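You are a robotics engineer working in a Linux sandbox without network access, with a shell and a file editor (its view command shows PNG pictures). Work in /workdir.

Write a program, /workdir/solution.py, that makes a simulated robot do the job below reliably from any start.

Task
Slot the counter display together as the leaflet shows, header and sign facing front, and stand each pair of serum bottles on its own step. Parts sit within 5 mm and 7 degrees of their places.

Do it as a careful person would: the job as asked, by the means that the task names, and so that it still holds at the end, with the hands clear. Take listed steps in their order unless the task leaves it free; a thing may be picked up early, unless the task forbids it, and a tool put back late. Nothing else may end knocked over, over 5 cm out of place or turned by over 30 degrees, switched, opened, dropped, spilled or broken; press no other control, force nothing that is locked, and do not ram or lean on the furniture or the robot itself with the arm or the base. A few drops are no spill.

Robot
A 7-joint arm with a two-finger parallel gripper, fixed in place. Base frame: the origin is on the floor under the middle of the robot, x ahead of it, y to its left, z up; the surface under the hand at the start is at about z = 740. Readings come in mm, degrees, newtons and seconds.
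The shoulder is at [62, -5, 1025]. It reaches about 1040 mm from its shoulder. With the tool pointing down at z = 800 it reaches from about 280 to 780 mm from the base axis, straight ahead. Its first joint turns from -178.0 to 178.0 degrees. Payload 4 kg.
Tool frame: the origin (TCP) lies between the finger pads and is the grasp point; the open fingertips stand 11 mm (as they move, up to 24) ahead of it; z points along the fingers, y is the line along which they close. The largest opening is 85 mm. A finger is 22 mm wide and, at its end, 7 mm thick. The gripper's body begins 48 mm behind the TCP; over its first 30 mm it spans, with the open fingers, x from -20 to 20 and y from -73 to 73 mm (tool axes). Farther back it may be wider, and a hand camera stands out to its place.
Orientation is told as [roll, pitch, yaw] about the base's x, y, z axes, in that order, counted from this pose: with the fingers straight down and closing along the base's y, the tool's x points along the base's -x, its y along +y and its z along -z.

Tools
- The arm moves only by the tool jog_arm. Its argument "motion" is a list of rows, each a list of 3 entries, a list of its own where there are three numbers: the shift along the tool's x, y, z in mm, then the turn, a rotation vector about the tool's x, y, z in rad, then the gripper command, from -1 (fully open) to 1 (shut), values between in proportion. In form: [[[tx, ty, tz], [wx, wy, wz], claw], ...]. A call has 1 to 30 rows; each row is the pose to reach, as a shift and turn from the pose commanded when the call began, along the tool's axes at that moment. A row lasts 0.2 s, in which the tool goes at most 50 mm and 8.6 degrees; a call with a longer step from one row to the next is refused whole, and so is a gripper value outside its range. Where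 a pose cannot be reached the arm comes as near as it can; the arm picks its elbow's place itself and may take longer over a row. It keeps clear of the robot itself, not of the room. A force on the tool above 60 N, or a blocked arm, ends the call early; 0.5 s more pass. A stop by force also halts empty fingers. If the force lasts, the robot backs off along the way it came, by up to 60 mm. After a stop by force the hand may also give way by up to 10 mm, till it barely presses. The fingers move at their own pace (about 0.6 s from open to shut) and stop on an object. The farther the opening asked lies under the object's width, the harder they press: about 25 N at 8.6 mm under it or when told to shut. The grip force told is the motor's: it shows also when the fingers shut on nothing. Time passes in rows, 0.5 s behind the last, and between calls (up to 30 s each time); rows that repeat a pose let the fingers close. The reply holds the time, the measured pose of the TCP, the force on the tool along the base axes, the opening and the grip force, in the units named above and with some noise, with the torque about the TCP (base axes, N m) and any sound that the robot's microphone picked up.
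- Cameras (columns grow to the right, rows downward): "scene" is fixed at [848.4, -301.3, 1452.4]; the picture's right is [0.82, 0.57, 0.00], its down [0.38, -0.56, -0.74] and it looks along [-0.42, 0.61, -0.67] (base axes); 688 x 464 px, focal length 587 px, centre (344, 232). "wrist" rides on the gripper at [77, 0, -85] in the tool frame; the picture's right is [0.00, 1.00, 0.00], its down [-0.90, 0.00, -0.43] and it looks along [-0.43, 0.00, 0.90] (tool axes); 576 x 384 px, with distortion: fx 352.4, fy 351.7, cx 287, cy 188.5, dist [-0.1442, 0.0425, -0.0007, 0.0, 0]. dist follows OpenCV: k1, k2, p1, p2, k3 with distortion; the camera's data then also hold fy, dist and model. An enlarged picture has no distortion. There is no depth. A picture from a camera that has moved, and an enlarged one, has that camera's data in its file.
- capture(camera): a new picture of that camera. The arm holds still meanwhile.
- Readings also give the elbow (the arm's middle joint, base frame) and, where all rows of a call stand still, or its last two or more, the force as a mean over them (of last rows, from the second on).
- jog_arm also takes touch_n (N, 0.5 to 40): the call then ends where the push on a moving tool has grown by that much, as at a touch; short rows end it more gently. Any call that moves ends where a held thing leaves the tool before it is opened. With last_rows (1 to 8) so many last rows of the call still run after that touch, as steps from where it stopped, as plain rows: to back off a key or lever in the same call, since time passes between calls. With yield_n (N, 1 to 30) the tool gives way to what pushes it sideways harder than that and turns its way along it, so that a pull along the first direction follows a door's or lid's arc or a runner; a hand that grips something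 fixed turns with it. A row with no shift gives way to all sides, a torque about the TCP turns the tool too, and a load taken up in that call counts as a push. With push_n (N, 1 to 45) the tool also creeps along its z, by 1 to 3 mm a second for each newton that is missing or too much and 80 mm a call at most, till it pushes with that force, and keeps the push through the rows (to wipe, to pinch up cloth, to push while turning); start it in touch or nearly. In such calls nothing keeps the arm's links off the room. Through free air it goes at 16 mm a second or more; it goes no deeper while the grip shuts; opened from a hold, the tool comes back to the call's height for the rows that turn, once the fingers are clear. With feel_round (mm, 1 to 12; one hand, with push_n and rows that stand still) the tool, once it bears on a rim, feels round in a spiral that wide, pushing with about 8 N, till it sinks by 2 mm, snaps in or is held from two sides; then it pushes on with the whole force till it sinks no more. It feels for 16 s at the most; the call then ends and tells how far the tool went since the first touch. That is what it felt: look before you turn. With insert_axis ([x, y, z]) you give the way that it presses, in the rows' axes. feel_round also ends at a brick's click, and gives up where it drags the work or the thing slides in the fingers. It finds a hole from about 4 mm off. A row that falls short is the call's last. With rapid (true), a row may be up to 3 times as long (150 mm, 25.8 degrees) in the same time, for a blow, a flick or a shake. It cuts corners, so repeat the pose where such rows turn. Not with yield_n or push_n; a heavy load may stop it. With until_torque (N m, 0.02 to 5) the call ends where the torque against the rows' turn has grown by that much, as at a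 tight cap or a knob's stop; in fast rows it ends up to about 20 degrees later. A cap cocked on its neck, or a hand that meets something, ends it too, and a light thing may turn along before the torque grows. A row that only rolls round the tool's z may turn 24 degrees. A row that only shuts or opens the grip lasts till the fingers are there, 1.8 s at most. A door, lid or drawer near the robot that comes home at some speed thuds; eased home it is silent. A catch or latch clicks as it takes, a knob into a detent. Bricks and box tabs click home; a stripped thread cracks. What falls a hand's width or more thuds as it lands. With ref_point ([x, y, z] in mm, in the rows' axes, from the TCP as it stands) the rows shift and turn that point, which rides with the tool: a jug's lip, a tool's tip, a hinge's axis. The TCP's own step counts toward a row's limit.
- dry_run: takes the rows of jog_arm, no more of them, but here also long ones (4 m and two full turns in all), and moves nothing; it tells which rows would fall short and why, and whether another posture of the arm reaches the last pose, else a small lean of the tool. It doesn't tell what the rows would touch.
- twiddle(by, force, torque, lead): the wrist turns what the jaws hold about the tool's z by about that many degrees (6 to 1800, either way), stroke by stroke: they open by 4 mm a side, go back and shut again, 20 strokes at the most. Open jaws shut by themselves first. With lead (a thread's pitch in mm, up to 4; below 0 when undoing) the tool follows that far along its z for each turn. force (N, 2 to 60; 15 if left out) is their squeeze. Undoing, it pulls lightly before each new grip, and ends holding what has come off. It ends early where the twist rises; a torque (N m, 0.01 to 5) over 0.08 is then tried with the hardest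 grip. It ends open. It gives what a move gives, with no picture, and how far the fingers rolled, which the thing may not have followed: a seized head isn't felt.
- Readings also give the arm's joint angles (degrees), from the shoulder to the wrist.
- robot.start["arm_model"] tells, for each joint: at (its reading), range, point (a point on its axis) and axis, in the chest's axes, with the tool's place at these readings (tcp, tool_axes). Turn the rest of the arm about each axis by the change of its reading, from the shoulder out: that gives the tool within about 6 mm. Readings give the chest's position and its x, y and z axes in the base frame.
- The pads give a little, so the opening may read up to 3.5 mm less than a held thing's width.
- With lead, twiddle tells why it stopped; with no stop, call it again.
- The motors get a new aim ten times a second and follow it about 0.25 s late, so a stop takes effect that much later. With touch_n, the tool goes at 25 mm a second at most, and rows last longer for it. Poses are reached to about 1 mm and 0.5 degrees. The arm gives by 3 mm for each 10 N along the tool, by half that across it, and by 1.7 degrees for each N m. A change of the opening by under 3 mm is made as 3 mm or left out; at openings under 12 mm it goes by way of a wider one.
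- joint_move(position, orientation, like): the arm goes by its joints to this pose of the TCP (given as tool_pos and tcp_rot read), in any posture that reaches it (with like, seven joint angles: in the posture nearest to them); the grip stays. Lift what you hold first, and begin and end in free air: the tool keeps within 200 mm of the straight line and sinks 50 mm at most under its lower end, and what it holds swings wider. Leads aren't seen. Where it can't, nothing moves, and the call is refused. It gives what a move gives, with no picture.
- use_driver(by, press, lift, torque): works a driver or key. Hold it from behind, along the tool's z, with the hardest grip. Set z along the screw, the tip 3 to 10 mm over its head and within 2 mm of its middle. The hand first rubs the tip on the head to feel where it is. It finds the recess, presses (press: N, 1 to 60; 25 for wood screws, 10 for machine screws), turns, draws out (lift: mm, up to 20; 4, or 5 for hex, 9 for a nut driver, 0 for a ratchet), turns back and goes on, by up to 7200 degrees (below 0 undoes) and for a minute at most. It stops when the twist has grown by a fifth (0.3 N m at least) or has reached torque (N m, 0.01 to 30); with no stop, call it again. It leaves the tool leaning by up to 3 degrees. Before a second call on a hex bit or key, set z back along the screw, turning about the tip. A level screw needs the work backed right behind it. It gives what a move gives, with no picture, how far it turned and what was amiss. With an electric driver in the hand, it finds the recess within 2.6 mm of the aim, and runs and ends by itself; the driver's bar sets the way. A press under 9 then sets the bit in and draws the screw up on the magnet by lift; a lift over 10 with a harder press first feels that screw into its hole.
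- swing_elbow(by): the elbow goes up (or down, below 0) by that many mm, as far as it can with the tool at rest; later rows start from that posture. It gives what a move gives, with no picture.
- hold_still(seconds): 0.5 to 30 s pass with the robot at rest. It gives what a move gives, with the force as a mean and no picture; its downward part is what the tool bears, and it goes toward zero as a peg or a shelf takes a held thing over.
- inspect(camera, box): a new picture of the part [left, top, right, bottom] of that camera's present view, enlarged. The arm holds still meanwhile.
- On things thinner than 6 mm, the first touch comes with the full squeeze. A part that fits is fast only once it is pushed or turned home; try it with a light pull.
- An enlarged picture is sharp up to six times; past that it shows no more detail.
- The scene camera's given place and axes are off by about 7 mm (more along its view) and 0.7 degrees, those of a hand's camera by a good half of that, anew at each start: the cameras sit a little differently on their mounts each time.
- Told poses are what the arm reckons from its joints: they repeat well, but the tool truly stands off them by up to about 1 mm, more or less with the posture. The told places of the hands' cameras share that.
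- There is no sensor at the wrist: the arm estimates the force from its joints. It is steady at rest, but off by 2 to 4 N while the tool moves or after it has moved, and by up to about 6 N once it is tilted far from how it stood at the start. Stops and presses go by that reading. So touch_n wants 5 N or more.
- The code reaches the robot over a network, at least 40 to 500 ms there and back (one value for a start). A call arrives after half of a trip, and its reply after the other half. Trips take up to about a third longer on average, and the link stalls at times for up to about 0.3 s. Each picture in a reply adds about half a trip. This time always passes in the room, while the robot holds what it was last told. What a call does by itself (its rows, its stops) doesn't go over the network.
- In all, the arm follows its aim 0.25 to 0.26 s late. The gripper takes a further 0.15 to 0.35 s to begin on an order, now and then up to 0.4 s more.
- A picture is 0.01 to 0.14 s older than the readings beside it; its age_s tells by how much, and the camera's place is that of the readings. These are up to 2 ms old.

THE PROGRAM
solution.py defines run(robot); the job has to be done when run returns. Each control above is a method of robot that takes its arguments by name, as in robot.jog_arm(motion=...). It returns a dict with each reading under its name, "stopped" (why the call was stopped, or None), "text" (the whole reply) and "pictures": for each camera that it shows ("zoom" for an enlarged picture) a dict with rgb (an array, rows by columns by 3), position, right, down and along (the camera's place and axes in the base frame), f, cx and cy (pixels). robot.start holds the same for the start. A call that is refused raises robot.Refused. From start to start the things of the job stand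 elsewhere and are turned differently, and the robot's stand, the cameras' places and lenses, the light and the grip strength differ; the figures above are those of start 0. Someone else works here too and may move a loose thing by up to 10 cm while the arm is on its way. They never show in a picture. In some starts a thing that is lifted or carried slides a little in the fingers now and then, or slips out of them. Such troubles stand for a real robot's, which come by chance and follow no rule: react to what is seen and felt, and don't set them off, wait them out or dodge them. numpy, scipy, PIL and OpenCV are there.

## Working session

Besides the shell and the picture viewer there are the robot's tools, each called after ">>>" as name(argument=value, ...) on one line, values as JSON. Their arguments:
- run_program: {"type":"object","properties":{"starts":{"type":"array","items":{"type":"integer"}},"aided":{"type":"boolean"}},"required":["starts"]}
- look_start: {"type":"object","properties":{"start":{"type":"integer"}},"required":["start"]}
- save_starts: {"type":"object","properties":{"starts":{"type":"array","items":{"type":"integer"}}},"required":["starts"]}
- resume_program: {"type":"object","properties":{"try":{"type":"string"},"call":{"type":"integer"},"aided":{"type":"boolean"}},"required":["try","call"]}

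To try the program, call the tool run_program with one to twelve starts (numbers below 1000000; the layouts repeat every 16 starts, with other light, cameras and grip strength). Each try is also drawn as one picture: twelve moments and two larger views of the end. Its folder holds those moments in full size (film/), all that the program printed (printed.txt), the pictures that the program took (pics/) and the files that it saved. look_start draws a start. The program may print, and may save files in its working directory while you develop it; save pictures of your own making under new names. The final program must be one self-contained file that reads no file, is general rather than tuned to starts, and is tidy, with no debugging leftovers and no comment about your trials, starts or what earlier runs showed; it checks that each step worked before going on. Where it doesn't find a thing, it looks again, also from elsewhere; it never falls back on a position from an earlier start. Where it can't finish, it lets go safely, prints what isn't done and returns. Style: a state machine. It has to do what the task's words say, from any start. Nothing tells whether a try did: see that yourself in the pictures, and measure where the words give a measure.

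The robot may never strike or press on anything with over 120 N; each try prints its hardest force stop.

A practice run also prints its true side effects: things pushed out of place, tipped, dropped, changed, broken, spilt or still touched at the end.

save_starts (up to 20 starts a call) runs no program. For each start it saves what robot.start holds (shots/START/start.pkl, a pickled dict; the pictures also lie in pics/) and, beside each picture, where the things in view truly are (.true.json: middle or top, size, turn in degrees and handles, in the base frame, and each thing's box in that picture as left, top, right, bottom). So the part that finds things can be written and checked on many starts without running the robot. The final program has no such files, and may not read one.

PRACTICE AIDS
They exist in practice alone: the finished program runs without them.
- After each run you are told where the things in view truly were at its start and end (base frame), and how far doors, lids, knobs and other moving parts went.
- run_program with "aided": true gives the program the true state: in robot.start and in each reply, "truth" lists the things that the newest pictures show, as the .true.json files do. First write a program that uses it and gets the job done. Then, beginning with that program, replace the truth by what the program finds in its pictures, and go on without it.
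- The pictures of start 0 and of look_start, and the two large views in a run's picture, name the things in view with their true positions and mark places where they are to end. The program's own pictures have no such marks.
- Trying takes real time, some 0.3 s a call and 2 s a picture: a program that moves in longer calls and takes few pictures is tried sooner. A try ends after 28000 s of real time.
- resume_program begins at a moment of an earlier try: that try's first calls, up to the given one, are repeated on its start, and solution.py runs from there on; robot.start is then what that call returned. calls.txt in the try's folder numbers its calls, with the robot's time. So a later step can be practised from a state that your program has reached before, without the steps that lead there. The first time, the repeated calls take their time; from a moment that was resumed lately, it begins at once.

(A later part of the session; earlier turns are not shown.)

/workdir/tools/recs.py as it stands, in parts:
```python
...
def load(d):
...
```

View /workdir/view/ends.png

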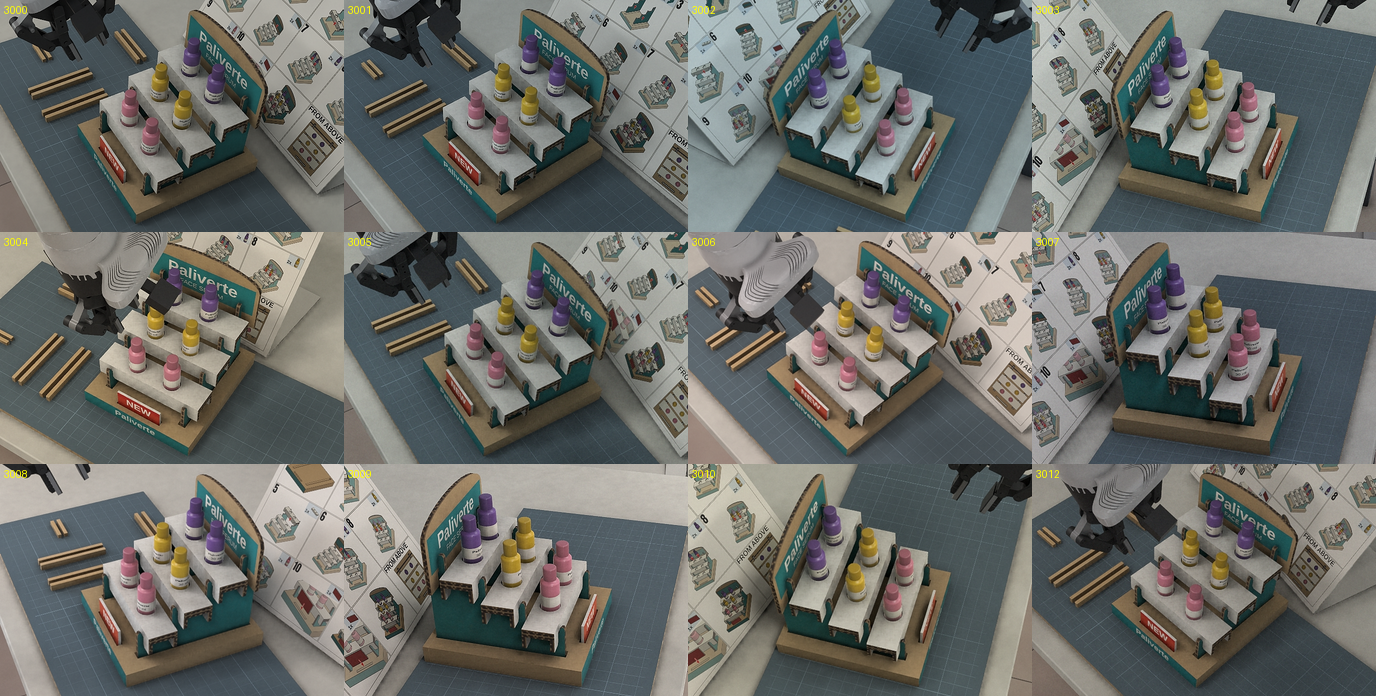

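>>> run_program(starts=[3011,3013,3014,3015,3016,3017,3018,3019,3020,3021,3022,3023], aided=true)

```text
start 3011: the program ran to its end; ended at 537 s after 359 calls; force stops 0; side effects: none; picture: runs/070_start3011/film.png
truly, at the start (base frame, mm): display side middle [277.0, 574.0, 824.0], turned -45.0 degrees; display side middle [235.0, 617.0, 824.0], turned -45.0 degrees; display step middle [677.0, 394.0, 763.0], turned -45.0 degrees; serum bottle middle [393.0, 345.0, 782.0], turned -20.0 degrees; serum bottle middle [252.0, 500.0, 782.0], turned -98.0 degrees; display step middle [620.0, 337.0, 763.0], turned -45.0 degrees; serum bottle middle [475.0, 263.0, 782.0], turned 30.0 degrees; serum bottle middle [358.0, 399.0, 782.0], turned 75.0 degrees; display step middle [564.0, 281.0, 763.0], turned -45.0 degrees; serum bottle middle [311.0, 427.0, 782.0], turned -70.0 degrees; serum bottle middle [434.0, 304.0, 782.0], turned 5.0 degrees; display header middle [327.0, 751.0, 800.0], turned -45.0 degrees; display sign middle [171.0, 687.0, 769.0], turned -45.0 degrees; display plinth middle [451.0, 522.0, 761.0], turned -45.0 degrees; display work board middle [422.0, 493.0, 750.0], turned -45.0 degrees
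truly, at the end (base frame, mm): display side middle [510.0, 478.0, 830.0], turned -45.0 degrees; display side middle [411.0, 577.0, 830.0], turned -45.0 degrees; display step middle [493.0, 559.0, 867.0], turned 135.0 degrees; serum bottle middle [396.0, 507.0, 850.0], turned -7.0 degrees; serum bottle middle [440.0, 462.0, 850.0], turned -120.0 degrees; display step middle [455.0, 522.0, 837.0], turned 135.0 degrees; serum bottle middle [432.0, 544.0, 880.0], turned 56.0 degrees; serum bottle middle [477.0, 499.0, 880.0], turned 73.0 degrees; display step middle [418.0, 484.0, 807.0], turned 135.0 degrees; serum bottle middle [515.0, 537.0, 910.0], turned -86.0 degrees; serum bottle middle [470.0, 581.0, 910.0], turned 31.0 degrees; display header middle [517.0, 584.0, 912.0], turned -45.0 degrees; display sign middle [384.0, 452.0, 781.0], turned -45.0 degrees; display work board middle [422.0, 493.0, 750.0], turned -45.0 degrees; display plinth middle [453.0, 521.0, 761.0], turned -45.0 degrees
The display stands complete.

start 3013: the program ran to its end; ended at 458 s after 353 calls; force stops 0; side effects: none; picture: runs/070_start3013/film.png
truly, at the start (base frame, mm): display side middle [313.0, 468.0, 824.0], turned -45.0 degrees; display side middle [270.0, 511.0, 824.0], turned -45.0 degrees; display step middle [712.0, 288.0, 763.0], turned -45.0 degrees; serum bottle middle [429.0, 239.0, 782.0], turned -20.0 degrees; serum bottle middle [305.0, 362.0, 782.0], turned -95.0 degrees; display step middle [655.0, 231.0, 763.0], turned -45.0 degrees; serum bottle middle [491.0, 149.0, 782.0], turned 39.0 degrees; serum bottle middle [387.0, 280.0, 782.0], turned -45.0 degrees; display step middle [590.0, 201.0, 763.0], turned 137.0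 degrees; serum bottle middle [346.0, 321.0, 782.0], turned -70.0 degrees; serum bottle middle [470.0, 198.0, 782.0], turned 5.0 degrees; display header middle [362.0, 645.0, 800.0], turned -45.0 degrees; display sign middle [206.0, 581.0, 769.0], turned -45.0 degrees; display work board middle [458.0, 387.0, 750.0], turned -45.0 degrees; display plinth middle [486.0, 416.0, 761.0], turned -45.0 degrees
truly, at the end (base frame, mm): display side middle [544.0, 376.0, 830.0], turned -45.0 degrees; display side middle [445.0, 475.0, 830.0], turned -45.0 degrees; display step middle [525.0, 457.0, 867.0], turned -45.0 degrees; serum bottle middle [473.0, 360.0, 850.0], turned -10.0 degrees; serum bottle middle [428.0, 405.0, 850.0], turned -102.0 degrees; display step middle [488.0, 420.0, 837.0], turned -45.0 degrees; serum bottle middle [511.0, 397.0, 880.0], turned 66.0 degrees; serum bottle middle [465.0, 442.0, 880.0], turned -35.0 degrees; display step middle [451.0, 383.0, 807.0], turned 135.0 degrees; serum bottle middle [503.0, 480.0, 910.0], turned -68.0 degrees; serum bottle middle [547.0, 435.0, 910.0], turned 23.0 degrees; display header middle [551.0, 481.0, 912.0], turned -45.0 degrees; display sign middle [417.0, 350.0, 781.0], turned -45.0 degrees; display work board middle [457.0, 386.0, 750.0], turned -45.0 degrees; display plinth middle [487.0, 418.0, 761.0], turned -45.0 degrees
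The display stands complete.

start 3014: the program ran to its end; ended at 589 s after 422 calls; force stops 0; side effects: none; picture: runs/070_start3014/film.png
truly, at the start (base frame, mm): display side middle [313.0, 468.0, 824.0], turned -45.0 degrees; display side middle [270.0, 511.0, 824.0], turned -45.0 degrees; display step middle [712.0, 288.0, 763.0], turned -45.0 degrees; serum bottle middle [429.0, 239.0, 782.0], turned -20.0 degrees; serum bottle middle [305.0, 362.0, 782.0], turned -95.0 degrees; display step middle [655.0, 231.0, 763.0], turned -45.0 degrees; serum bottle middle [499.0, 141.0, 782.0], turned 105.0 degrees; serum bottle middle [387.0, 280.0, 782.0], turned -45.0 degrees; display step middle [599.0, 175.0, 763.0], turned -45.0 degrees; serum bottle middle [346.0, 321.0, 782.0], turned -70.0 degrees; serum bottle middle [470.0, 198.0, 782.0], turned 5.0 degrees; display header middle [362.0, 645.0, 800.0], turned -45.0 degrees; display sign middle [206.0, 581.0, 769.0], turned -45.0 degrees; display plinth middle [486.0, 416.0, 761.0], turned -45.0 degrees; display work board middle [458.0, 387.0, 750.0], turned -45.0 degrees; display leaflet middle [725.0, 569.0, 873.0], turned -40.0 degrees
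truly, at the end (base frame, mm): display side middle [550.0, 370.0, 830.0], turned -44.0 degrees; display side middle [450.0, 468.0, 830.0], turned -44.0 degrees; display step middle [531.0, 451.0, 867.0], turned -44.0 degrees; serum bottle middle [480.0, 352.0, 850.0], turned -5.0 degrees; serum bottle middle [434.0, 397.0, 850.0], turned -100.0 degrees; display step middle [494.0, 413.0, 837.0], turned -44.0 degrees; serum bottle middle [517.0, 391.0, 880.0], turned 136.0 degrees; serum bottle middle [471.0, 436.0, 880.0], turned -37.0 degrees; display step middle [457.0, 375.0, 807.0], turned -44.0 degrees; serum bottle middle [508.0, 474.0, 910.0], turned -73.0 degrees; serum bottle middle [555.0, 429.0, 910.0], turned 19.0 degrees; display header middle [555.0, 476.0, 912.0], turned -44.0 degrees; display sign middle [424.0, 342.0, 781.0], turned -44.0 degrees; display work board middle [458.0, 387.0, 750.0], turned -45.0 degrees; display plinth middle [493.0, 412.0, 761.0], turned -44.0 degrees
The display stands complete.

start 3015: the program ran to its end; ended at 473 s after 353 calls; force stops 0; side effects: none; picture: runs/070_start3015/film.png
truly, at the start (base frame, mm): display side middle [313.0, 468.0, 824.0], turned -45.0 degrees; display side middle [270.0, 511.0, 824.0], turned -45.0 degrees; display step middle [739.0, 286.0, 763.0], turned -32.0 degrees; serum bottle middle [429.0, 239.0, 782.0], turned -20.0 degrees; serum bottle middle [284.0, 385.0, 782.0], turned 146.0 degrees; display step middle [655.0, 231.0, 763.0], turned -45.0 degrees; serum bottle middle [511.0, 157.0, 782.0], turned 30.0 degrees; serum bottle middle [387.0, 280.0, 782.0], turned -45.0 degrees; display step middle [599.0, 175.0, 763.0], turned -45.0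 degrees; serum bottle middle [346.0, 321.0, 782.0], turned -70.0 degrees; serum bottle middle [470.0, 198.0, 782.0], turned 5.0 degrees; display header middle [362.0, 645.0, 800.0], turned -45.0 degrees; display sign middle [206.0, 581.0, 769.0], turned -45.0 degrees; display work board middle [458.0, 387.0, 750.0], turned -45.0 degrees; display plinth middle [486.0, 416.0, 761.0], turned -45.0 degrees
truly, at the end (base frame, mm): display side middle [542.0, 375.0, 830.0], turned -46.0 degrees; display side middle [444.0, 475.0, 830.0], turned -46.0 degrees; display step middle [525.0, 456.0, 867.0], turned 134.0 degrees; serum bottle middle [426.0, 405.0, 850.0], turned -11.0 degrees; serum bottle middle [472.0, 360.0, 850.0], turned 136.0 degrees; display step middle [487.0, 419.0, 837.0], turned 134.0 degrees; serum bottle middle [510.0, 395.0, 880.0], turned 51.0 degrees; serum bottle middle [464.0, 442.0, 880.0], turned -46.0 degrees; display step middle [449.0, 382.0, 807.0], turned 134.0 degrees; serum bottle middle [503.0, 479.0, 910.0], turned -70.0 degrees; serum bottle middle [548.0, 434.0, 910.0], turned 19.0 degrees; display header middle [550.0, 481.0, 912.0], turned -46.0 degrees; display sign middle [416.0, 349.0, 781.0], turned -45.0 degrees; display work board middle [457.0, 387.0, 750.0], turned -45.0 degrees; display plinth middle [486.0, 418.0, 761.0], turned -46.0 degrees
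The display stands complete.

start 3016: the program ran to its end; ended at 486 s after 353 calls; force stops 0; side effects: none; picture: runs/070_start3016/film.png
truly, at the start (base frame, mm): display side middle [383.0, 468.0, 824.0], turned -45.0 degrees; display side middle [341.0, 511.0, 824.0], turned -45.0 degrees; display step middle [783.0, 288.0, 763.0], turned -45.0 degrees; serum bottle middle [499.0, 239.0, 782.0], turned -20.0 degrees; serum bottle middle [376.0, 362.0, 782.0], turned -95.0 degrees; display step middle [726.0, 231.0, 763.0], turned -45.0 degrees; serum bottle middle [581.0, 157.0, 782.0], turned 30.0 degrees; serum bottle middle [458.0, 280.0, 782.0], turned -45.0 degrees; display step middle [670.0, 175.0, 763.0], turned -45.0 degrees; serum bottle middle [417.0, 321.0, 782.0], turned -70.0 degrees; serum bottle middle [540.0, 198.0, 782.0], turned 5.0 degrees; display header middle [433.0, 645.0, 800.0], turned -45.0 degrees; display sign middle [277.0, 581.0, 769.0], turned -45.0 degrees; display work board middle [528.0, 387.0, 750.0], turned -45.0 degrees; display plinth middle [557.0, 416.0, 761.0], turned -45.0 degrees
truly, at the end (base frame, mm): display side middle [614.0, 373.0, 830.0], turned -45.0 degrees; display side middle [514.0, 473.0, 830.0], turned -45.0 degrees; display step middle [595.0, 454.0, 867.0], turned -45.0 degrees; serum bottle middle [542.0, 356.0, 850.0], turned -20.0 degrees; serum bottle middle [497.0, 401.0, 850.0], turned -96.0 degrees; display step middle [558.0, 418.0, 837.0], turned -45.0 degrees; serum bottle middle [580.0, 394.0, 880.0], turned 40.0 degrees; serum bottle middle [536.0, 440.0, 880.0], turned -39.0 degrees; display step middle [520.0, 380.0, 807.0], turned -45.0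 degrees; serum bottle middle [572.0, 476.0, 910.0], turned -71.0 degrees; serum bottle middle [618.0, 431.0, 910.0], turned 27.0 degrees; display header middle [621.0, 479.0, 912.0], turned -45.0 degrees; display sign middle [488.0, 347.0, 781.0], turned -45.0 degrees; display work board middle [528.0, 387.0, 750.0], turned -45.0 degrees; display plinth middle [557.0, 416.0, 761.0], turned -45.0 degrees
The display stands complete.

start 3017: the program ran to its end; ended at 507 s after 353 calls; force stops 0; side effects: none; picture: runs/070_start3017/film.png
truly, at the start (base frame, mm): display side middle [348.0, 503.0, 824.0], turned -45.0 degrees; display side middle [305.0, 546.0, 824.0], turned -45.0 degrees; display step middle [747.0, 323.0, 763.0], turned -45.0 degrees; serum bottle middle [464.0, 274.0, 782.0], turned -20.0 degrees; serum bottle middle [341.0, 397.0, 782.0], turned -95.0 degrees; display step middle [691.0, 267.0, 763.0], turned -45.0 degrees; serum bottle middle [546.0, 192.0, 782.0], turned 30.0 degrees; serum bottle middle [423.0, 315.0, 782.0], turned -45.0 degrees; display step middle [634.0, 210.0, 763.0], turned -45.0 degrees; serum bottle middle [397.0, 351.0, 782.0], turned -71.0 degrees; serum bottle middle [505.0, 233.0, 782.0], turned 5.0 degrees; display header middle [397.0, 680.0, 800.0], turned -45.0 degrees; display sign middle [242.0, 617.0, 769.0], turned -45.0 degrees
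truly, at the end (base frame, mm): display side middle [579.0, 413.0, 830.0], turned -45.0 degrees; display side middle [479.0, 512.0, 830.0], turned -45.0 degrees; display step middle [560.0, 494.0, 867.0], turned -44.0 degrees; serum bottle middle [509.0, 396.0, 850.0], turned -2.0 degrees; serum bottle middle [463.0, 442.0, 850.0], turned -98.0 degrees; display step middle [523.0, 457.0, 837.0], turned -45.0 degrees; serum bottle middle [545.0, 434.0, 880.0], turned 55.0 degrees; serum bottle middle [500.0, 480.0, 880.0], turned -36.0 degrees; display step middle [486.0, 419.0, 807.0], turned -45.0 degrees; serum bottle middle [536.0, 516.0, 910.0], turned -110.0 degrees; serum bottle middle [583.0, 471.0, 910.0], turned 20.0 degrees; display header middle [586.0, 519.0, 912.0], turned -45.0 degrees; display sign middle [453.0, 385.0, 781.0], turned -45.0 degrees; display work board middle [493.0, 422.0, 750.0], turned -45.0 degrees; display plinth middle [522.0, 455.0, 761.0], turned -45.0 degrees
The display stands complete.

start 3018: the program ran to its end; ended at 749 s after 419 calls; force stops 0; side effects: none; picture: runs/070_start3018/film.png
truly, at the start (base frame, mm): display side middle [454.0, 468.0, 824.0], turned -45.0 degrees; display side middle [412.0, 511.0, 824.0], turned -45.0 degrees; display step middle [853.0, 288.0, 763.0], turned -45.0 degrees; serum bottle middle [570.0, 239.0, 782.0], turned -20.0 degrees; serum bottle middle [436.0, 355.0, 782.0], turned 142.0 degrees; display step middle [797.0, 231.0, 763.0], turned -45.0 degrees; serum bottle middle [652.0, 157.0, 782.0], turned 30.0 degrees; serum bottle middle [529.0, 280.0, 782.0], turned -45.0 degrees; display step middle [740.0, 175.0, 763.0], turned -45.0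 degrees; serum bottle middle [488.0, 321.0, 782.0], turned -70.0 degrees; serum bottle middle [611.0, 198.0, 782.0], turned 5.0 degrees; display header middle [503.0, 645.0, 800.0], turned -45.0 degrees; display sign middle [348.0, 581.0, 769.0], turned -45.0 degrees; display work board middle [599.0, 387.0, 750.0], turned -45.0 degrees; display plinth middle [628.0, 416.0, 761.0], turned -45.0 degrees
truly, at the end (base frame, mm): display side middle [688.0, 370.0, 830.0], turned -45.0 degrees; display side middle [590.0, 471.0, 830.0], turned -45.0 degrees; display step middle [670.0, 452.0, 867.0], turned -45.0 degrees; serum bottle middle [619.0, 355.0, 850.0], turned -19.0 degrees; serum bottle middle [574.0, 401.0, 850.0], turned 146.0 degrees; display step middle [633.0, 415.0, 837.0], turned -46.0 degrees; serum bottle middle [655.0, 392.0, 880.0], turned 43.0 degrees; serum bottle middle [612.0, 437.0, 880.0], turned -33.0 degrees; display step middle [595.0, 378.0, 807.0], turned -45.0 degrees; serum bottle middle [648.0, 475.0, 910.0], turned -69.0 degrees; serum bottle middle [694.0, 430.0, 910.0], turned -10.0 degrees; display header middle [696.0, 476.0, 912.0], turned -45.0 degrees; display sign middle [563.0, 345.0, 781.0], turned -45.0 degrees; display work board middle [602.0, 383.0, 750.0], turned -45.0 degrees; display plinth middle [632.0, 413.0, 761.0], turned -45.0 degrees
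The display stands complete.

start 3019: the program ran to its end; ended at 477 s after 359 calls; force stops 0; side effects: none; picture: runs/070_start3019/film.png
truly, at the start (base frame, mm): display side middle [313.0, 468.0, 824.0], turned -45.0 degrees; display side middle [270.0, 511.0, 824.0], turned -45.0 degrees; display step middle [712.0, 288.0, 763.0], turned -45.0 degrees; serum bottle middle [429.0, 239.0, 782.0], turned -20.0 degrees; serum bottle middle [280.0, 369.0, 782.0], turned 105.0 degrees; display step middle [655.0, 231.0, 763.0], turned -45.0 degrees; serum bottle middle [511.0, 157.0, 782.0], turned 30.0 degrees; serum bottle middle [385.0, 287.0, 782.0], turned 91.0 degrees; display step middle [599.0, 175.0, 763.0], turned -45.0 degrees; serum bottle middle [346.0, 321.0, 782.0], turned -70.0 degrees; serum bottle middle [470.0, 198.0, 782.0], turned 5.0 degrees; display header middle [362.0, 645.0, 800.0], turned -45.0 degrees; display sign middle [206.0, 581.0, 769.0], turned -45.0 degrees
truly, at the end (base frame, mm): display side middle [544.0, 373.0, 830.0], turned -45.0 degrees; display side middle [445.0, 472.0, 830.0], turned -45.0 degrees; display step middle [525.0, 455.0, 867.0], turned -45.0 degrees; serum bottle middle [473.0, 357.0, 850.0], turned -16.0 degrees; serum bottle middle [428.0, 402.0, 850.0], turned 97.0 degrees; display step middle [488.0, 417.0, 837.0], turned -45.0 degrees; serum bottle middle [511.0, 394.0, 880.0], turned 55.0 degrees; serum bottle middle [466.0, 440.0, 880.0], turned 89.0 degrees; display step middle [451.0, 379.0, 807.0], turned -45.0 degrees; serum bottle middle [503.0, 477.0, 910.0], turned -36.0 degrees; serum bottle middle [548.0, 432.0, 910.0], turned 24.0 degrees;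 display header middle [551.0, 479.0, 912.0], turned -45.0 degrees; display sign middle [418.0, 346.0, 781.0], turned -45.0 degrees; display work board middle [457.0, 387.0, 750.0], turned -45.0 degrees; display plinth middle [487.0, 416.0, 761.0], turned -45.0 degrees
The display stands complete.

start 3020: the program ran to its end; ended at 488 s after 353 calls; force stops 0; side effects: none; picture: runs/070_start3020/film.png
truly, at the start (base frame, mm): display side middle [419.0, 433.0, 824.0], turned -45.0 degrees; display side middle [376.0, 475.0, 824.0], turned -45.0 degrees; display step middle [818.0, 252.0, 763.0], turned -45.0 degrees; serum bottle middle [549.0, 211.0, 782.0], turned 156.0 degrees; serum bottle middle [419.0, 337.0, 782.0], turned -121.0 degrees; display step middle [762.0, 196.0, 763.0], turned -45.0 degrees; serum bottle middle [640.0, 124.0, 782.0], turned -106.0 degrees; serum bottle middle [494.0, 245.0, 782.0], turned -45.0 degrees; display step middle [705.0, 139.0, 763.0], turned -45.0 degrees; serum bottle middle [453.0, 286.0, 782.0], turned -70.0 degrees; serum bottle middle [576.0, 163.0, 782.0], turned 5.0 degrees; display header middle [468.0, 610.0, 800.0], turned -45.0 degrees; display sign middle [313.0, 546.0, 769.0], turned -45.0 degrees
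truly, at the end (base frame, mm): display side middle [651.0, 338.0, 830.0], turned -45.0 degrees; display side middle [551.0, 437.0, 830.0], turned -45.0 degrees; display step middle [632.0, 419.0, 867.0], turned -45.0 degrees; serum bottle middle [580.0, 321.0, 850.0], turned 157.0 degrees; serum bottle middle [534.0, 367.0, 850.0], turned -121.0 degrees; display step middle [595.0, 382.0, 837.0], turned -45.0 degrees; serum bottle middle [617.0, 359.0, 880.0], turned -92.0 degrees; serum bottle middle [572.0, 404.0, 880.0], turned -36.0 degrees; display step middle [558.0, 344.0, 807.0], turned -45.0 degrees; serum bottle middle [610.0, 441.0, 910.0], turned -63.0 degrees; serum bottle middle [654.0, 395.0, 910.0], turned 19.0 degrees; display header middle [657.0, 444.0, 912.0], turned -45.0 degrees; display sign middle [524.0, 312.0, 781.0], turned -45.0 degrees; display work board middle [564.0, 351.0, 750.0], turned -45.0 degrees; display plinth middle [593.0, 381.0, 761.0], turned -45.0 degrees
The display stands complete.

start 3021: the program ran to its end; ended at 584 s after 354 calls; force stops 0; side effects: none; picture: runs/070_start3021/film.png
truly, at the start (base frame, mm): display side middle [206.0, 503.0, 824.0], turned -45.0 degrees; display side middle [164.0, 546.0, 824.0], turned -45.0 degrees; display step middle [606.0, 323.0, 763.0], turned -45.0 degrees; serum bottle middle [341.0, 281.0, 782.0], turned 108.0 degrees; serum bottle middle [199.0, 397.0, 782.0], turned -95.0 degrees; display step middle [549.0, 267.0, 763.0], turned -45.0 degrees; serum bottle middle [404.0, 192.0, 782.0], turned 30.0 degrees; serum bottle middle [282.0, 330.0, 782.0], turned -7.0 degrees; display step middle [493.0, 210.0, 763.0], turned -45.0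 degrees; serum bottle middle [248.0, 375.0, 782.0], turned 91.0 degrees; serum bottle middle [363.0, 233.0, 782.0], turned 5.0 degrees; display header middle [256.0, 680.0, 800.0], turned -45.0 degrees; display sign middle [100.0, 617.0, 769.0], turned -45.0 degrees; display plinth middle [380.0, 451.0, 761.0], turned -45.0 degrees; display work board middle [351.0, 422.0, 750.0], turned -45.0 degrees
truly, at the end (base frame, mm): display side middle [440.0, 409.0, 830.0], turned -45.0 degrees; display side middle [340.0, 508.0, 830.0], turned -45.0 degrees; display step middle [422.0, 490.0, 867.0], turned 135.0 degrees; serum bottle middle [324.0, 437.0, 850.0], turned 121.0 degrees; serum bottle middle [370.0, 392.0, 850.0], turned -123.0 degrees; display step middle [384.0, 453.0, 837.0], turned 135.0 degrees; serum bottle middle [361.0, 475.0, 880.0], turned 57.0 degrees; serum bottle middle [406.0, 429.0, 880.0], turned -18.0 degrees; display step middle [347.0, 415.0, 807.0], turned 135.0 degrees; serum bottle middle [444.0, 467.0, 910.0], turned 66.0 degrees; serum bottle middle [400.0, 513.0, 910.0], turned 17.0 degrees; display header middle [447.0, 515.0, 912.0], turned -45.0 degrees; display sign middle [314.0, 381.0, 781.0], turned -45.0 degrees; display work board middle [351.0, 422.0, 750.0], turned -45.0 degrees; display plinth middle [383.0, 451.0, 761.0], turned -45.0 degrees
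The display stands complete.

start 3022: the program ran to its end; ended at 488 s after 356 calls; force stops 0; side effects: none; picture: runs/070_start3022/film.png
truly, at the start (base frame, mm): display side middle [277.0, 574.0, 824.0], turned -45.0 degrees; display side middle [235.0, 617.0, 824.0], turned -45.0 degrees; display step middle [677.0, 394.0, 763.0], turned -45.0 degrees; serum bottle middle [393.0, 345.0, 782.0], turned -20.0 degrees; serum bottle middle [257.0, 493.0, 782.0], turned 98.0 degrees; display step middle [620.0, 337.0, 763.0], turned -45.0 degrees; serum bottle middle [475.0, 263.0, 782.0], turned 30.0 degrees; serum bottle middle [352.0, 386.0, 782.0], turned -45.0 degrees; display step middle [564.0, 281.0, 763.0], turned -45.0 degrees; serum bottle middle [311.0, 427.0, 782.0], turned -70.0 degrees; serum bottle middle [438.0, 291.0, 782.0], turned 114.0 degrees; display header middle [327.0, 751.0, 800.0], turned -45.0 degrees; display sign middle [171.0, 687.0, 769.0], turned -45.0 degrees; display work board middle [422.0, 493.0, 750.0], turned -45.0 degrees; display plinth middle [451.0, 522.0, 761.0], turned -45.0 degrees
truly, at the end (base frame, mm): display side middle [510.0, 478.0, 830.0], turned -45.0 degrees; display side middle [411.0, 577.0, 830.0], turned -45.0 degrees; display step middle [492.0, 560.0, 867.0], turned 135.0 degrees; serum bottle middle [394.0, 507.0, 850.0], turned -2.0 degrees; serum bottle middle [440.0, 463.0, 850.0], turned 76.0 degrees; display step middle [455.0, 522.0, 837.0], turned 135.0 degrees; serum bottle middle [478.0, 500.0, 880.0], turned 50.0 degrees; serum bottle middle [432.0, 545.0, 880.0], turned -32.0 degrees; display step middle [418.0, 485.0, 807.0], turned 135.0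 degrees; serum bottle middle [515.0, 537.0, 910.0], turned -90.0 degrees; serum bottle middle [470.0, 582.0, 910.0], turned 167.0 degrees; display header middle [517.0, 585.0, 912.0], turned -45.0 degrees; display sign middle [384.0, 452.0, 781.0], turned -45.0 degrees; display work board middle [422.0, 493.0, 750.0], turned -45.0 degrees; display plinth middle [453.0, 521.0, 761.0], turned -45.0 degrees
The display stands complete.

start 3023: the program ran to its end; ended at 754 s after 453 calls; force stops 0; side effects: none; picture: runs/070_start3023/film.png
truly, at the start (base frame, mm): display side middle [383.0, 397.0, 824.0], turned -45.0 degrees; display side middle [341.0, 440.0, 824.0], turned -45.0 degrees; display step middle [783.0, 217.0, 763.0], turned -45.0 degrees; serum bottle middle [502.0, 184.0, 782.0], turned -126.0 degrees; serum bottle middle [376.0, 291.0, 782.0], turned -95.0 degrees; display step middle [726.0, 161.0, 763.0], turned -45.0 degrees; serum bottle middle [598.0, 97.0, 782.0], turned -76.0 degrees; serum bottle middle [458.0, 209.0, 782.0], turned -45.0 degrees; display step middle [670.0, 104.0, 763.0], turned -45.0 degrees; serum bottle middle [417.0, 250.0, 782.0], turned -70.0 degrees; serum bottle middle [540.0, 127.0, 782.0], turned 5.0 degrees; display header middle [433.0, 574.0, 800.0], turned -45.0 degrees; display sign middle [277.0, 511.0, 769.0], turned -45.0 degrees
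truly, at the end (base frame, mm): display side middle [614.0, 302.0, 830.0], turned -45.0 degrees; display side middle [514.0, 402.0, 830.0], turned -45.0 degrees; display step middle [596.0, 383.0, 867.0], turned -45.0 degrees; serum bottle middle [544.0, 285.0, 850.0], turned -115.0 degrees; serum bottle middle [500.0, 330.0, 850.0], turned -113.0 degrees; display step middle [558.0, 346.0, 837.0], turned -45.0 degrees; serum bottle middle [580.0, 323.0, 880.0], turned -58.0 degrees; serum bottle middle [536.0, 369.0, 880.0], turned -29.0 degrees; display step middle [521.0, 308.0, 807.0], turned -45.0 degrees; serum bottle middle [573.0, 406.0, 910.0], turned -60.0 degrees; serum bottle middle [619.0, 361.0, 910.0], turned 33.0 degrees; display header middle [621.0, 407.0, 912.0], turned -45.0 degrees; display sign middle [489.0, 275.0, 781.0], turned -45.0 degrees; display plinth middle [557.0, 345.0, 761.0], turned -45.0 degrees; display work board middle [528.0, 316.0, 750.0], turned -45.0 degrees
The display stands complete.
```

```bash
cd /workdir && export PYTHONPATH=tools:$PYTHONPATH && python tools/lg.py 070 22 | cut -c1-185
```

```text
== 070_start3011 layout 3 536s The display stands complete.
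   right side   34 78s aim>insert slip(2.4 -2.0 16.9 0.6 -0.7 0.4) fit 1334/0.93 err(-2.5 -1.3 -0.3) tilt 1/0 | base fit 1022/0.99 err(-0.8 -0.9 -2.2) tilt 0/0
   header       162 278s aim>carry slip(-2.3 -0.3 5.9 -0.1 -4.3 -0.1) fit 1564/0.90 err(-1.7 -0.2 -1.2) tilt 10/10 | base fit 2753/0.93 err(-1.0 0.0 -1.7) tilt 0/0
   END worst mm bottle 2.6, deg side 0
== 070_start3013 layout 5 458s The display stands complete.
   END worst mm step 2.2, deg side 0
== 070_start3014 layout 6 588s The display stands complete.
   right side   36 86s insert>aim stops [3.4, 3.4] left 42.0 F(1.6 -1.2 -1.2) probes 7
   right side   52 98s verify>choose misfit(-6.7 0.3 0.4) 6.2 fit 1299/0.94 err(1.6 0.5 -1.5) tilt 6/6
   middle step  144 214s aim>insert slip(-0.5 1.1 4.7 0.0 0.4 0.1) fit 849/0.89 err(0.5 -1.0 -1.5) tilt 0/0 | base fit 2020/0.98 err(1.1 -0.5 -2.4) tilt 0/0
   header       194 287s aim>insert slip(0.9 0.5 7.7 0.2 -0.2 0.1) fit 1526/0.92 err(1.2 0.6 -2.8) tilt 3/3 | base fit 2763/0.97 err(1.3 0.1 -2.4) tilt 0/0
   sign            ! 369 stopped in row 1: the held thing left the tool; the commanded pose is  [] F [1.1, -0.7, 0.2] w 0.0
   sign         368 500s carry>EXC 
   sign         369 503s recover>search 
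   sign         371 515s search>choose missing []  err(1.5 0.1 -1.4) tilt 0/0 cpu14
   sign         394 555s aim>insert slip(0.2 -0.1 3.7 -0.0 -0.7 -0.2) fit 307/0.97 err(1.1 0.2 -1.6) tilt 1/1 | base fit 1758/0.95 err(1.6 0.1 -2.2) tilt 0/0
   sign         396 564s insert>aim stops [5.3, 5.0] left 36.5 F(1.3 -1.1 -1.8) probes 7
   sign         403 564s aim>insert slip(-1.1 0.0 5.8 -0.0 -0.3 -0.0) fit 311/1.00 err(2.6 0.5 -2.2) tilt 0/1 | base fit 1803/0.93 err(2.0 -0.2 -2.1) tilt 0/0
   END worst mm bottle 1.8, deg side 0
== 070_start3015 layout 7 473s The display stands complete.
   END worst mm bottle 2.1, deg sign 1
== 070_start3016 layout 8 486s The display stands complete.
   header       159 247s aim>insert slip(1.1 -0.7 4.2 0.1 0.0 0.2) fit 1170/0.97 err(1.5 -0.3 -1.2) tilt 11/11 | base fit 3406/0.97 err(1.7 -0.8 0.1) tilt 0/0
   END worst mm step 1.6, deg side 0
== 070_start3017 layout 9 507s The display stands complete.
   END worst mm header 2.0, deg step 1
== 070_start3018 layout 10 747s The display stands complete.
   top step     120 230s choose>approach top step cost 13.8 to '' lean 0.0 0.0 tilt 25 25 w36s at(249.8 -90.5 15.5)t0
   header       174 329s choose>approach header cost 10.7 to '' lean 8.0 0.0 tilt 0 0 w6 at(-160.4 -85.5 52.5)t0
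   header       186 356s lift>EXC 
   header       187 361s recover>carry 
   sign         393 715s insert>aim stops [13.4, 13.3] left 36.0 F(0.3 0.6 0.5) probes 7
   END worst mm bottle 2.9, deg step 1
== 070_start3019 layout 11 477s The display stands complete.
   sign         333 454s insert>aim stops [13.6, 13.2] left 35.9 F(1.5 1.2 1.5) probes 7
   END worst mm header 1.5, deg side 0
== 070_start3020 layout 12 487s The display stands complete.
   END worst mm step 2.0, deg side 0
== 070_start3021 layout 13 583s The display stands complete.
   top step     138 260s aim>insert slip(3.4 -1.0 6.1 -0.1 -0.2 -0.0) fit 858/0.93 err(-2.7 -0.9 -1.3) tilt 0/0 | base fit 1722/0.96 err(-2.9 -0.4 -1.2) tilt 0/0
   END worst mm bottle 2.2, deg side 0
== 070_start3022 layout 14 488s The display stands complete.
   END worst mm step 2.2, deg side 0
== 070_start3023 layout 15 753s The display stands complete.
   right side      ! 34 stopped in row 5: the held thing left the tool; the commanded pose is  [] F [-2.4, 0.5, -0.7] w 0.0
   right side   33 80s carry>EXC 
   right side   34 84s recover>search 
   right side   36 100s search>choose missing [] side(-88.7 -86.4 31.6)t76 err(-1.5 -0.5 -0.5) tilt 0/0 cpu15
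   top step     156 300s aim>insert slip(-1.1 0.7 6.8 0.0 -0.1 0.0) fit 874/0.98 err(-1.4 -0.7 -0.8) tilt 0/0 | base fit 1795/0.97 err(-2.1 -0.5 -1.5) tilt 0/0
   sign         358 618s insert>aim stops [13.3, 9.9, 8.3, 6.1] left 36.6 F(-1.4 1.5 -0.9) probes 7
   sign         367 618s aim>carry slip(3.7 0.1 -0.0 0.1 -10.8 0.3) fit 293/1.00 err(-1.7 0.9 -1.2) tilt 11/11 | base fit 2067/0.94 err(-1.4 0.2 -1.1) tilt 0/0
   sign         397 678s insert>aim stops [13.9, 10.8, 7.6, 6.7] left 35.8 F(-2.3 1.8 -1.4) probes 7
   sign         406 678s aim>carry slip(3.6 0.2 -0.1 0.3 -10.4 0.2) fit 288/1.00 err(-1.7 0.3 -1.1) tilt 10/10 | base fit 2118/0.94 err(-1.2 -0.1 -1.3) tilt 0/0
   END worst mm bottle 2.7, deg side 0
```

```bash
cd /workdir && export PYTHONPATH=tools:$PYTHONPATH && tail -22 runs/070_start3023/log.txt | cut -c1-200; echo; tail -10 runs/070_start3018/log.txt | cut -c1-200;  tail -10 runs/070_start3019/log.txt | cut -c1-200; python - <<'E'
import pickle,numpy as np
for d in ('070_start3018','069_start3002'):
  rec=pickle.load(open(f'runs/{d}/calls.pkl','rb'))
  for j in range(185,190):
    n,k,r=rec[j]
    if 'motion' in k: print(j,len(k['motion']),r['tool_pos'],r['tcp_rot'],'F',r['ft_force'],str(r['stopped'])[:80], np.round(k['motion'][-1][0],1),np.round(np.degrees(k['motion'][-1][1]),1),r['joint angles'])
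E
```

```text
358 618s insert>aim stops [13.3, 9.9, 8.3, 6.1] left 36.6 F(-1.4 1.5 -0.9) probes 7
367 618s aim>carry slip(3.7 0.1 -0.0 0.1 -10.8 0.3) fit 293/1.00 err(-1.7 0.9 -1.2) tilt 11/11 | base fit 2067/0.94 err(-1.4 0.2 -1.1) tilt 0/0
370 626s aim>insert slip(-3.3 -0.7 3.0 0.8 0.9 0.2) fit 245/0.97 err(-1.3 -0.6 -0.4) tilt 2/1 | base fit 715/0.91 err(-1.5 0.1 -0.8) tilt 0/0
372 634s insert>release stops [] left 0.1 F(-1.6 0.1 1.4) probes 7
379 639s verify>choose misfit(-1.6 1.0 -0.5) 0.5 fit 278/1.00 err(-0.7 -0.8 -1.3) tilt 0/0
381 639s choose>approach sign cost 5.3 to 'sign' lean 0.0 0.0 tilt 0 0 w4
381 644s approach>grasp  fit 288/0.97 err(-0.9 -0.5 -1.2) tilt 0/0
385 655s grasp>lift w 4.0 look 161/0.94/1.00
395 664s aim>insert slip(1.9 -0.2 -1.4 -0.5 0.1 -0.0) fit 294/1.00 err(-2.3 -0.0 -1.5) tilt 1/0 | base fit 2095/0.95 err(-1.3 0.0 -1.2) tilt 0/0
397 678s insert>aim stops [13.9, 10.8, 7.6, 6.7] left 35.8 F(-2.3 1.8 -1.4) probes 7
406 678s aim>carry slip(3.6 0.2 -0.1 0.3 -10.4 0.2) fit 288/1.00 err(-1.7 0.3 -1.1) tilt 10/10 | base fit 2118/0.94 err(-1.2 -0.1 -1.3) tilt 0/0
409 686s aim>insert slip(-1.7 -0.8 -1.4 1.0 0.2 -0.0) fit 269/0.93 err(-1.6 0.0 -0.3) tilt 1/0 | base fit 751/0.93 err(-1.4 -0.2 -1.0) tilt 0/0
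411 694s insert>release stops [] left 0.6 F(-2.9 -1.1 5.7) probes 7
418 699s verify>choose misfit(-0.1 -0.1 -0.4) 0.5 fit 281/1.00 err(-0.9 -0.1 -1.2) tilt 1/0
420 699s choose>approach sign cost 5.4 to 'sign' lean 0.0 0.0 tilt 1 0 w4
420 704s approach>grasp  fit 288/0.97 err(-0.7 0.1 -1.2) tilt 0/0
424 716s grasp>lift w 4.0 look 160/0.95/1.00
434 724s aim>insert slip(1.7 -0.4 0.2 -0.5 0.2 -0.1) fit 298/1.00 err(-1.5 0.0 -0.7) tilt 1/0 | base fit 2096/0.95 err(-1.3 -0.3 -1.5) tilt 0/0
436 732s insert>release stops [] left 0.7 F(-2.8 -0.1 5.5) probes 7
443 738s verify>choose misfit(1.1 0.0 0.1) 0.9 fit 388/0.95 err(-1.6 -0.4 -1.1) tilt 1/0
445 738s choose>review 
445 753s review>stop missing []  err(-1.1 -0.6 -1.4) tilt 0/0

377 673s choose>approach sign cost 4.9 to 'sign' lean 0.0 0.0 tilt 0 0 w4
377 683s approach>grasp  fit 488/0.97 err(0.4 0.4 -1.5) tilt 1/0
381 696s grasp>lift w 3.9 look 159/0.96/0.95
391 703s aim>insert slip(1.0 0.6 -0.8 -0.5 1.0 0.0) fit 316/1.00 err(0.7 0.5 -0.2) tilt 1/0 | base fit 2055/0.92 err(0.3 0.9 -0.7) tilt 0/0
393 715s insert>aim stops [13.4, 13.3] left 36.0 F(0.3 0.6 0.5) probes 7
400 715s aim>insert slip(-0.5 -0.7 0.3 0.1 -0.8 -0.1) fit 316/1.00 err(0.8 0.4 0.0) tilt 1/1 | base fit 2008/0.93 err(0.4 0.4 -0.8) tilt 0/0
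402 725s insert>release stops [] left 0.0 F(-1.1 0.9 4.1) probes 6
409 730s verify>choose misfit(0.2 0.2 -0.0) 0.6 fit 412/0.99 err(0.9 -0.2 -0.8) tilt 1/0
411 730s choose>review 
411 747s review>stop missing []  err(0.7 0.3 -1.0) tilt 0/0
317 424s choose>approach sign cost 4.5 to 'sign' lean 0.0 0.0 tilt 0 0 w4
317 431s approach>grasp  fit 515/1.00 err(0.7 1.1 -0.9) tilt 0/0
321 440s grasp>lift w 4.0 look 160/1.00/1.00
331 445s aim>insert slip(-0.6 -1.2 0.7 -0.5 -0.3 0.1) fit 361/0.97 err(0.8 0.1 -0.7) tilt 1/0 | base fit 2376/0.95 err(0.8 -0.2 -0.7) tilt 0/0
333 454s insert>aim stops [13.6, 13.2] left 35.9 F(1.5 1.2 1.5) probes 7
340 454s aim>insert slip(0.3 0.2 0.0 0.3 0.9 -0.2) fit 366/0.97 err(0.8 0.2 -0.9) tilt 1/1 | base fit 2365/0.95 err(0.9 -0.2 -0.8) tilt 0/0
342 460s insert>release stops [] left 0.1 F(0.3 -1.3 6.4) probes 6
349 464s verify>choose misfit(0.5 0.4 -0.1) 0.2 fit 441/1.00 err(0.6 0.6 -1.1) tilt 0/0
351 464s choose>review 
351 477s review>stop missing []  err(1.0 -0.3 -0.5) tilt 0/0
185 1 [540.6, 595.1, 820.6] [-8.0, 0.4, 134.8] F [-0.4, -0.8, 1.7] None [ 0.6 -0.7  3.2] [-0.1  0.2  0.3] [55.0, 75.7, 30.4, 15.5, -28.7, 82.9, -92.5]
186 4 [538.3, 593.9, 822.2] [-7.6, -0.1, 135.0] F [-2.1, 0.7, 3.6] None [ 0. -0.  0.] [ 0.  0. -0.] [54.8, 75.7, 30.2, 15.0, -28.9, 83.7, -92.3]
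187 3 [538.5, 590.5, 825.7] [-7.7, 1.3, 135.1] F [-1.5, 1.9, -7.1] None [  0.9  -1.6 -14.8] [0.7 0.2 0. ] [55.8, 74.5, 30.7, 17.5, -27.9, 82.7, -91.9]
188 3 [540.5, 594.1, 835.6] [-9.1, 0.4, 135.1] F [-0.1, 1.3, 0.2] None [-0. -0.  0.] [ 0.  0. -0.] [56.0, 72.8, 30.3, 20.0, -28.3, 80.6, -91.0]
189 3 [540.6, 593.5, 865.3] [-9.7, 0.4, 135.0] F [-1.0, 0.8, 0.2] None [  0.2  -4.7 -29.6] [ 0.5 -0.1  0. ] [55.7, 71.0, 30.3, 18.6, -27.9, 83.0, -91.4]
185 1 [499.4, 633.6, 827.1] [-8.3, -9.9, 136.1] F [1.9, -0.3, 1.1] None [ 0.7 -0.1  3.4] [0.  0.  0.2] [54.0, 74.3, 18.3, 17.5, -27.2, 80.2, -92.3]
186 4 [498.2, 632.1, 829.6] [-7.8, -10.0, 136.3] F [1.9, 1.4, 4.7] None [0. 0. 0.] [-0. -0. -0.] [53.7, 75.0, 18.2, 15.6, -27.2, 82.0, -92.6]
187 3 [498.2, 631.2, 830.3] [-8.0, -10.3, 136.3] F [2.6, 2.7, -7.2] None [ -2.4  -2.  -14.1] [ 0.6  0.1 -0.1] [53.8, 73.7, 17.9, 18.4, -27.3, 80.4, -91.7]
188 3 [500.0, 633.2, 842.5] [-9.2, -9.7, 136.2] F [1.1, 0.6, 0.7] None [-0. -0. -0.] [ 0. -0. -0.] [54.4, 72.3, 18.3, 19.5, -26.9, 79.5, -91.9]
189 3 [499.8, 633.7, 871.4] [-9.6, -9.9, 136.3] F [1.6, 0.9, -1.2] None [ -5.1  -4.7 -29.2] [ 0.5 -0.1 -0.1] [53.9, 71.5, 18.2, 16.1, -26.7, 83.1, -93.1]
```

```bash
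cd /workdir && grep -n "SLOT\|^SIDE\b\|^SIGN\|^PLINTH\|^RACK\|def rack\|def plinth" src/a_geometry.py | head -30; sed -n '/^def make_plinth/,/^def /p;/^def plinth/,/^def /p' src/a_geometry.py | head -40; grep -n "probes" src/*.py tools/devhook.py | cut -c1-140; grep -h "insert>aim" runs/0{4,5,6,7}*/log.txt | wc -l;  grep -h "insert>release" runs/0{4,5,6,7}*/log.txt | grep -o "probes [0-9]" | sort | uniq -c
```

```text
270:SIDE_X, SIDE_Y, SIDE_SLOT_FLOOR = 70.0, 9.3, -7.0       # in the plinth's frame
271:SIGN_Y, SIGN_SLOT_FLOOR = -97.8, -1.0
391:PLINTH, SIDE, STEP, HEADER, SIGN = make_plinth(), make_side(), make_step(), make_header(), make_sign()
393:RACKS = {SIDE: make_rack(60, 6.6), HEADER: make_rack(45, 6.6), SIGN: make_rack(25, 4.6)}
def make_plinth():
    shape = Shape("plinth", KRAFT, [Solids.box((-100, 100), (-111, 111), (-13, 13))], [UPRIGHT])
    shape.plate([(-100, -111), (100, -111), (100, 111), (-100, 111)], X, Y, 13,
                KRAFT, KRAFT, [TEAL, KRAFT, KRAFT, KRAFT])
    slots = [((x, SIDE_Y, 13), Y, 93, 6.7, 3.7, 4.0) for x in (-SIDE_X, SIDE_X)]
    for middle, axis, reach, mouth, throat, depth in slots + [((0, SIGN_Y, 13), X, 41, 4.6, 2.6, 3.0)]:
        for along in (axis, -axis):
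            out = np.cross(Z, along)
            bevel = (unit(Z * (mouth - throat) - out * depth), KRAFT)
            rim, lip = middle + out * mouth, middle + out * throat - Z * depth
            end = middle + along * reach
            shape.edge(rim - along * reach, rim + along * reach, (Z, KRAFT), bevel, False)
            shape.edge(lip - along * reach, lip + along * reach, bevel, (-out, CUT), False)
            shape.edge(end + out * throat, end - out * throat, (Z, KRAFT), (-along, CUT), False, 2)
    return shape


def make_side():
src/b_vision.py:359:    probes = middles + Z * (heights.max() if shape in (PLINTH, STEP) else 0)
src/b_vision.py:362:    strength = np.max([colour_at(probes + step * 10, views, colour) for step in near], 0)
src/b_vision.py:365:        strength -= np.min([colour_at(probes + step, views, colour) for step in ring], 0)
src/f_job.py:58:        self.probes = []
src/f_job.py:333:        self.origin, self.probes = spot, list(PROBES)
src/f_job.py:386:        self.plan, self.probes = plan, list(PROBES)
src/f_job.py:391:        spot = replace(target, pose=shift(self.bench.frame[:3, :2] @ self.probes.pop(0)) @ target.pose)
src/f_job.py:407:        if self.probes:
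tools/devhook.py:77:                    if name=='insert' and job.held: x=f"stops {[round(float(c[2]['tool_pos'][2]-place(job.planner.held_o
89
      1 probes 2
      1 probes 3
      1 probes 4
      2 probes 5
     22 probes 6
   1660 probes 7
```

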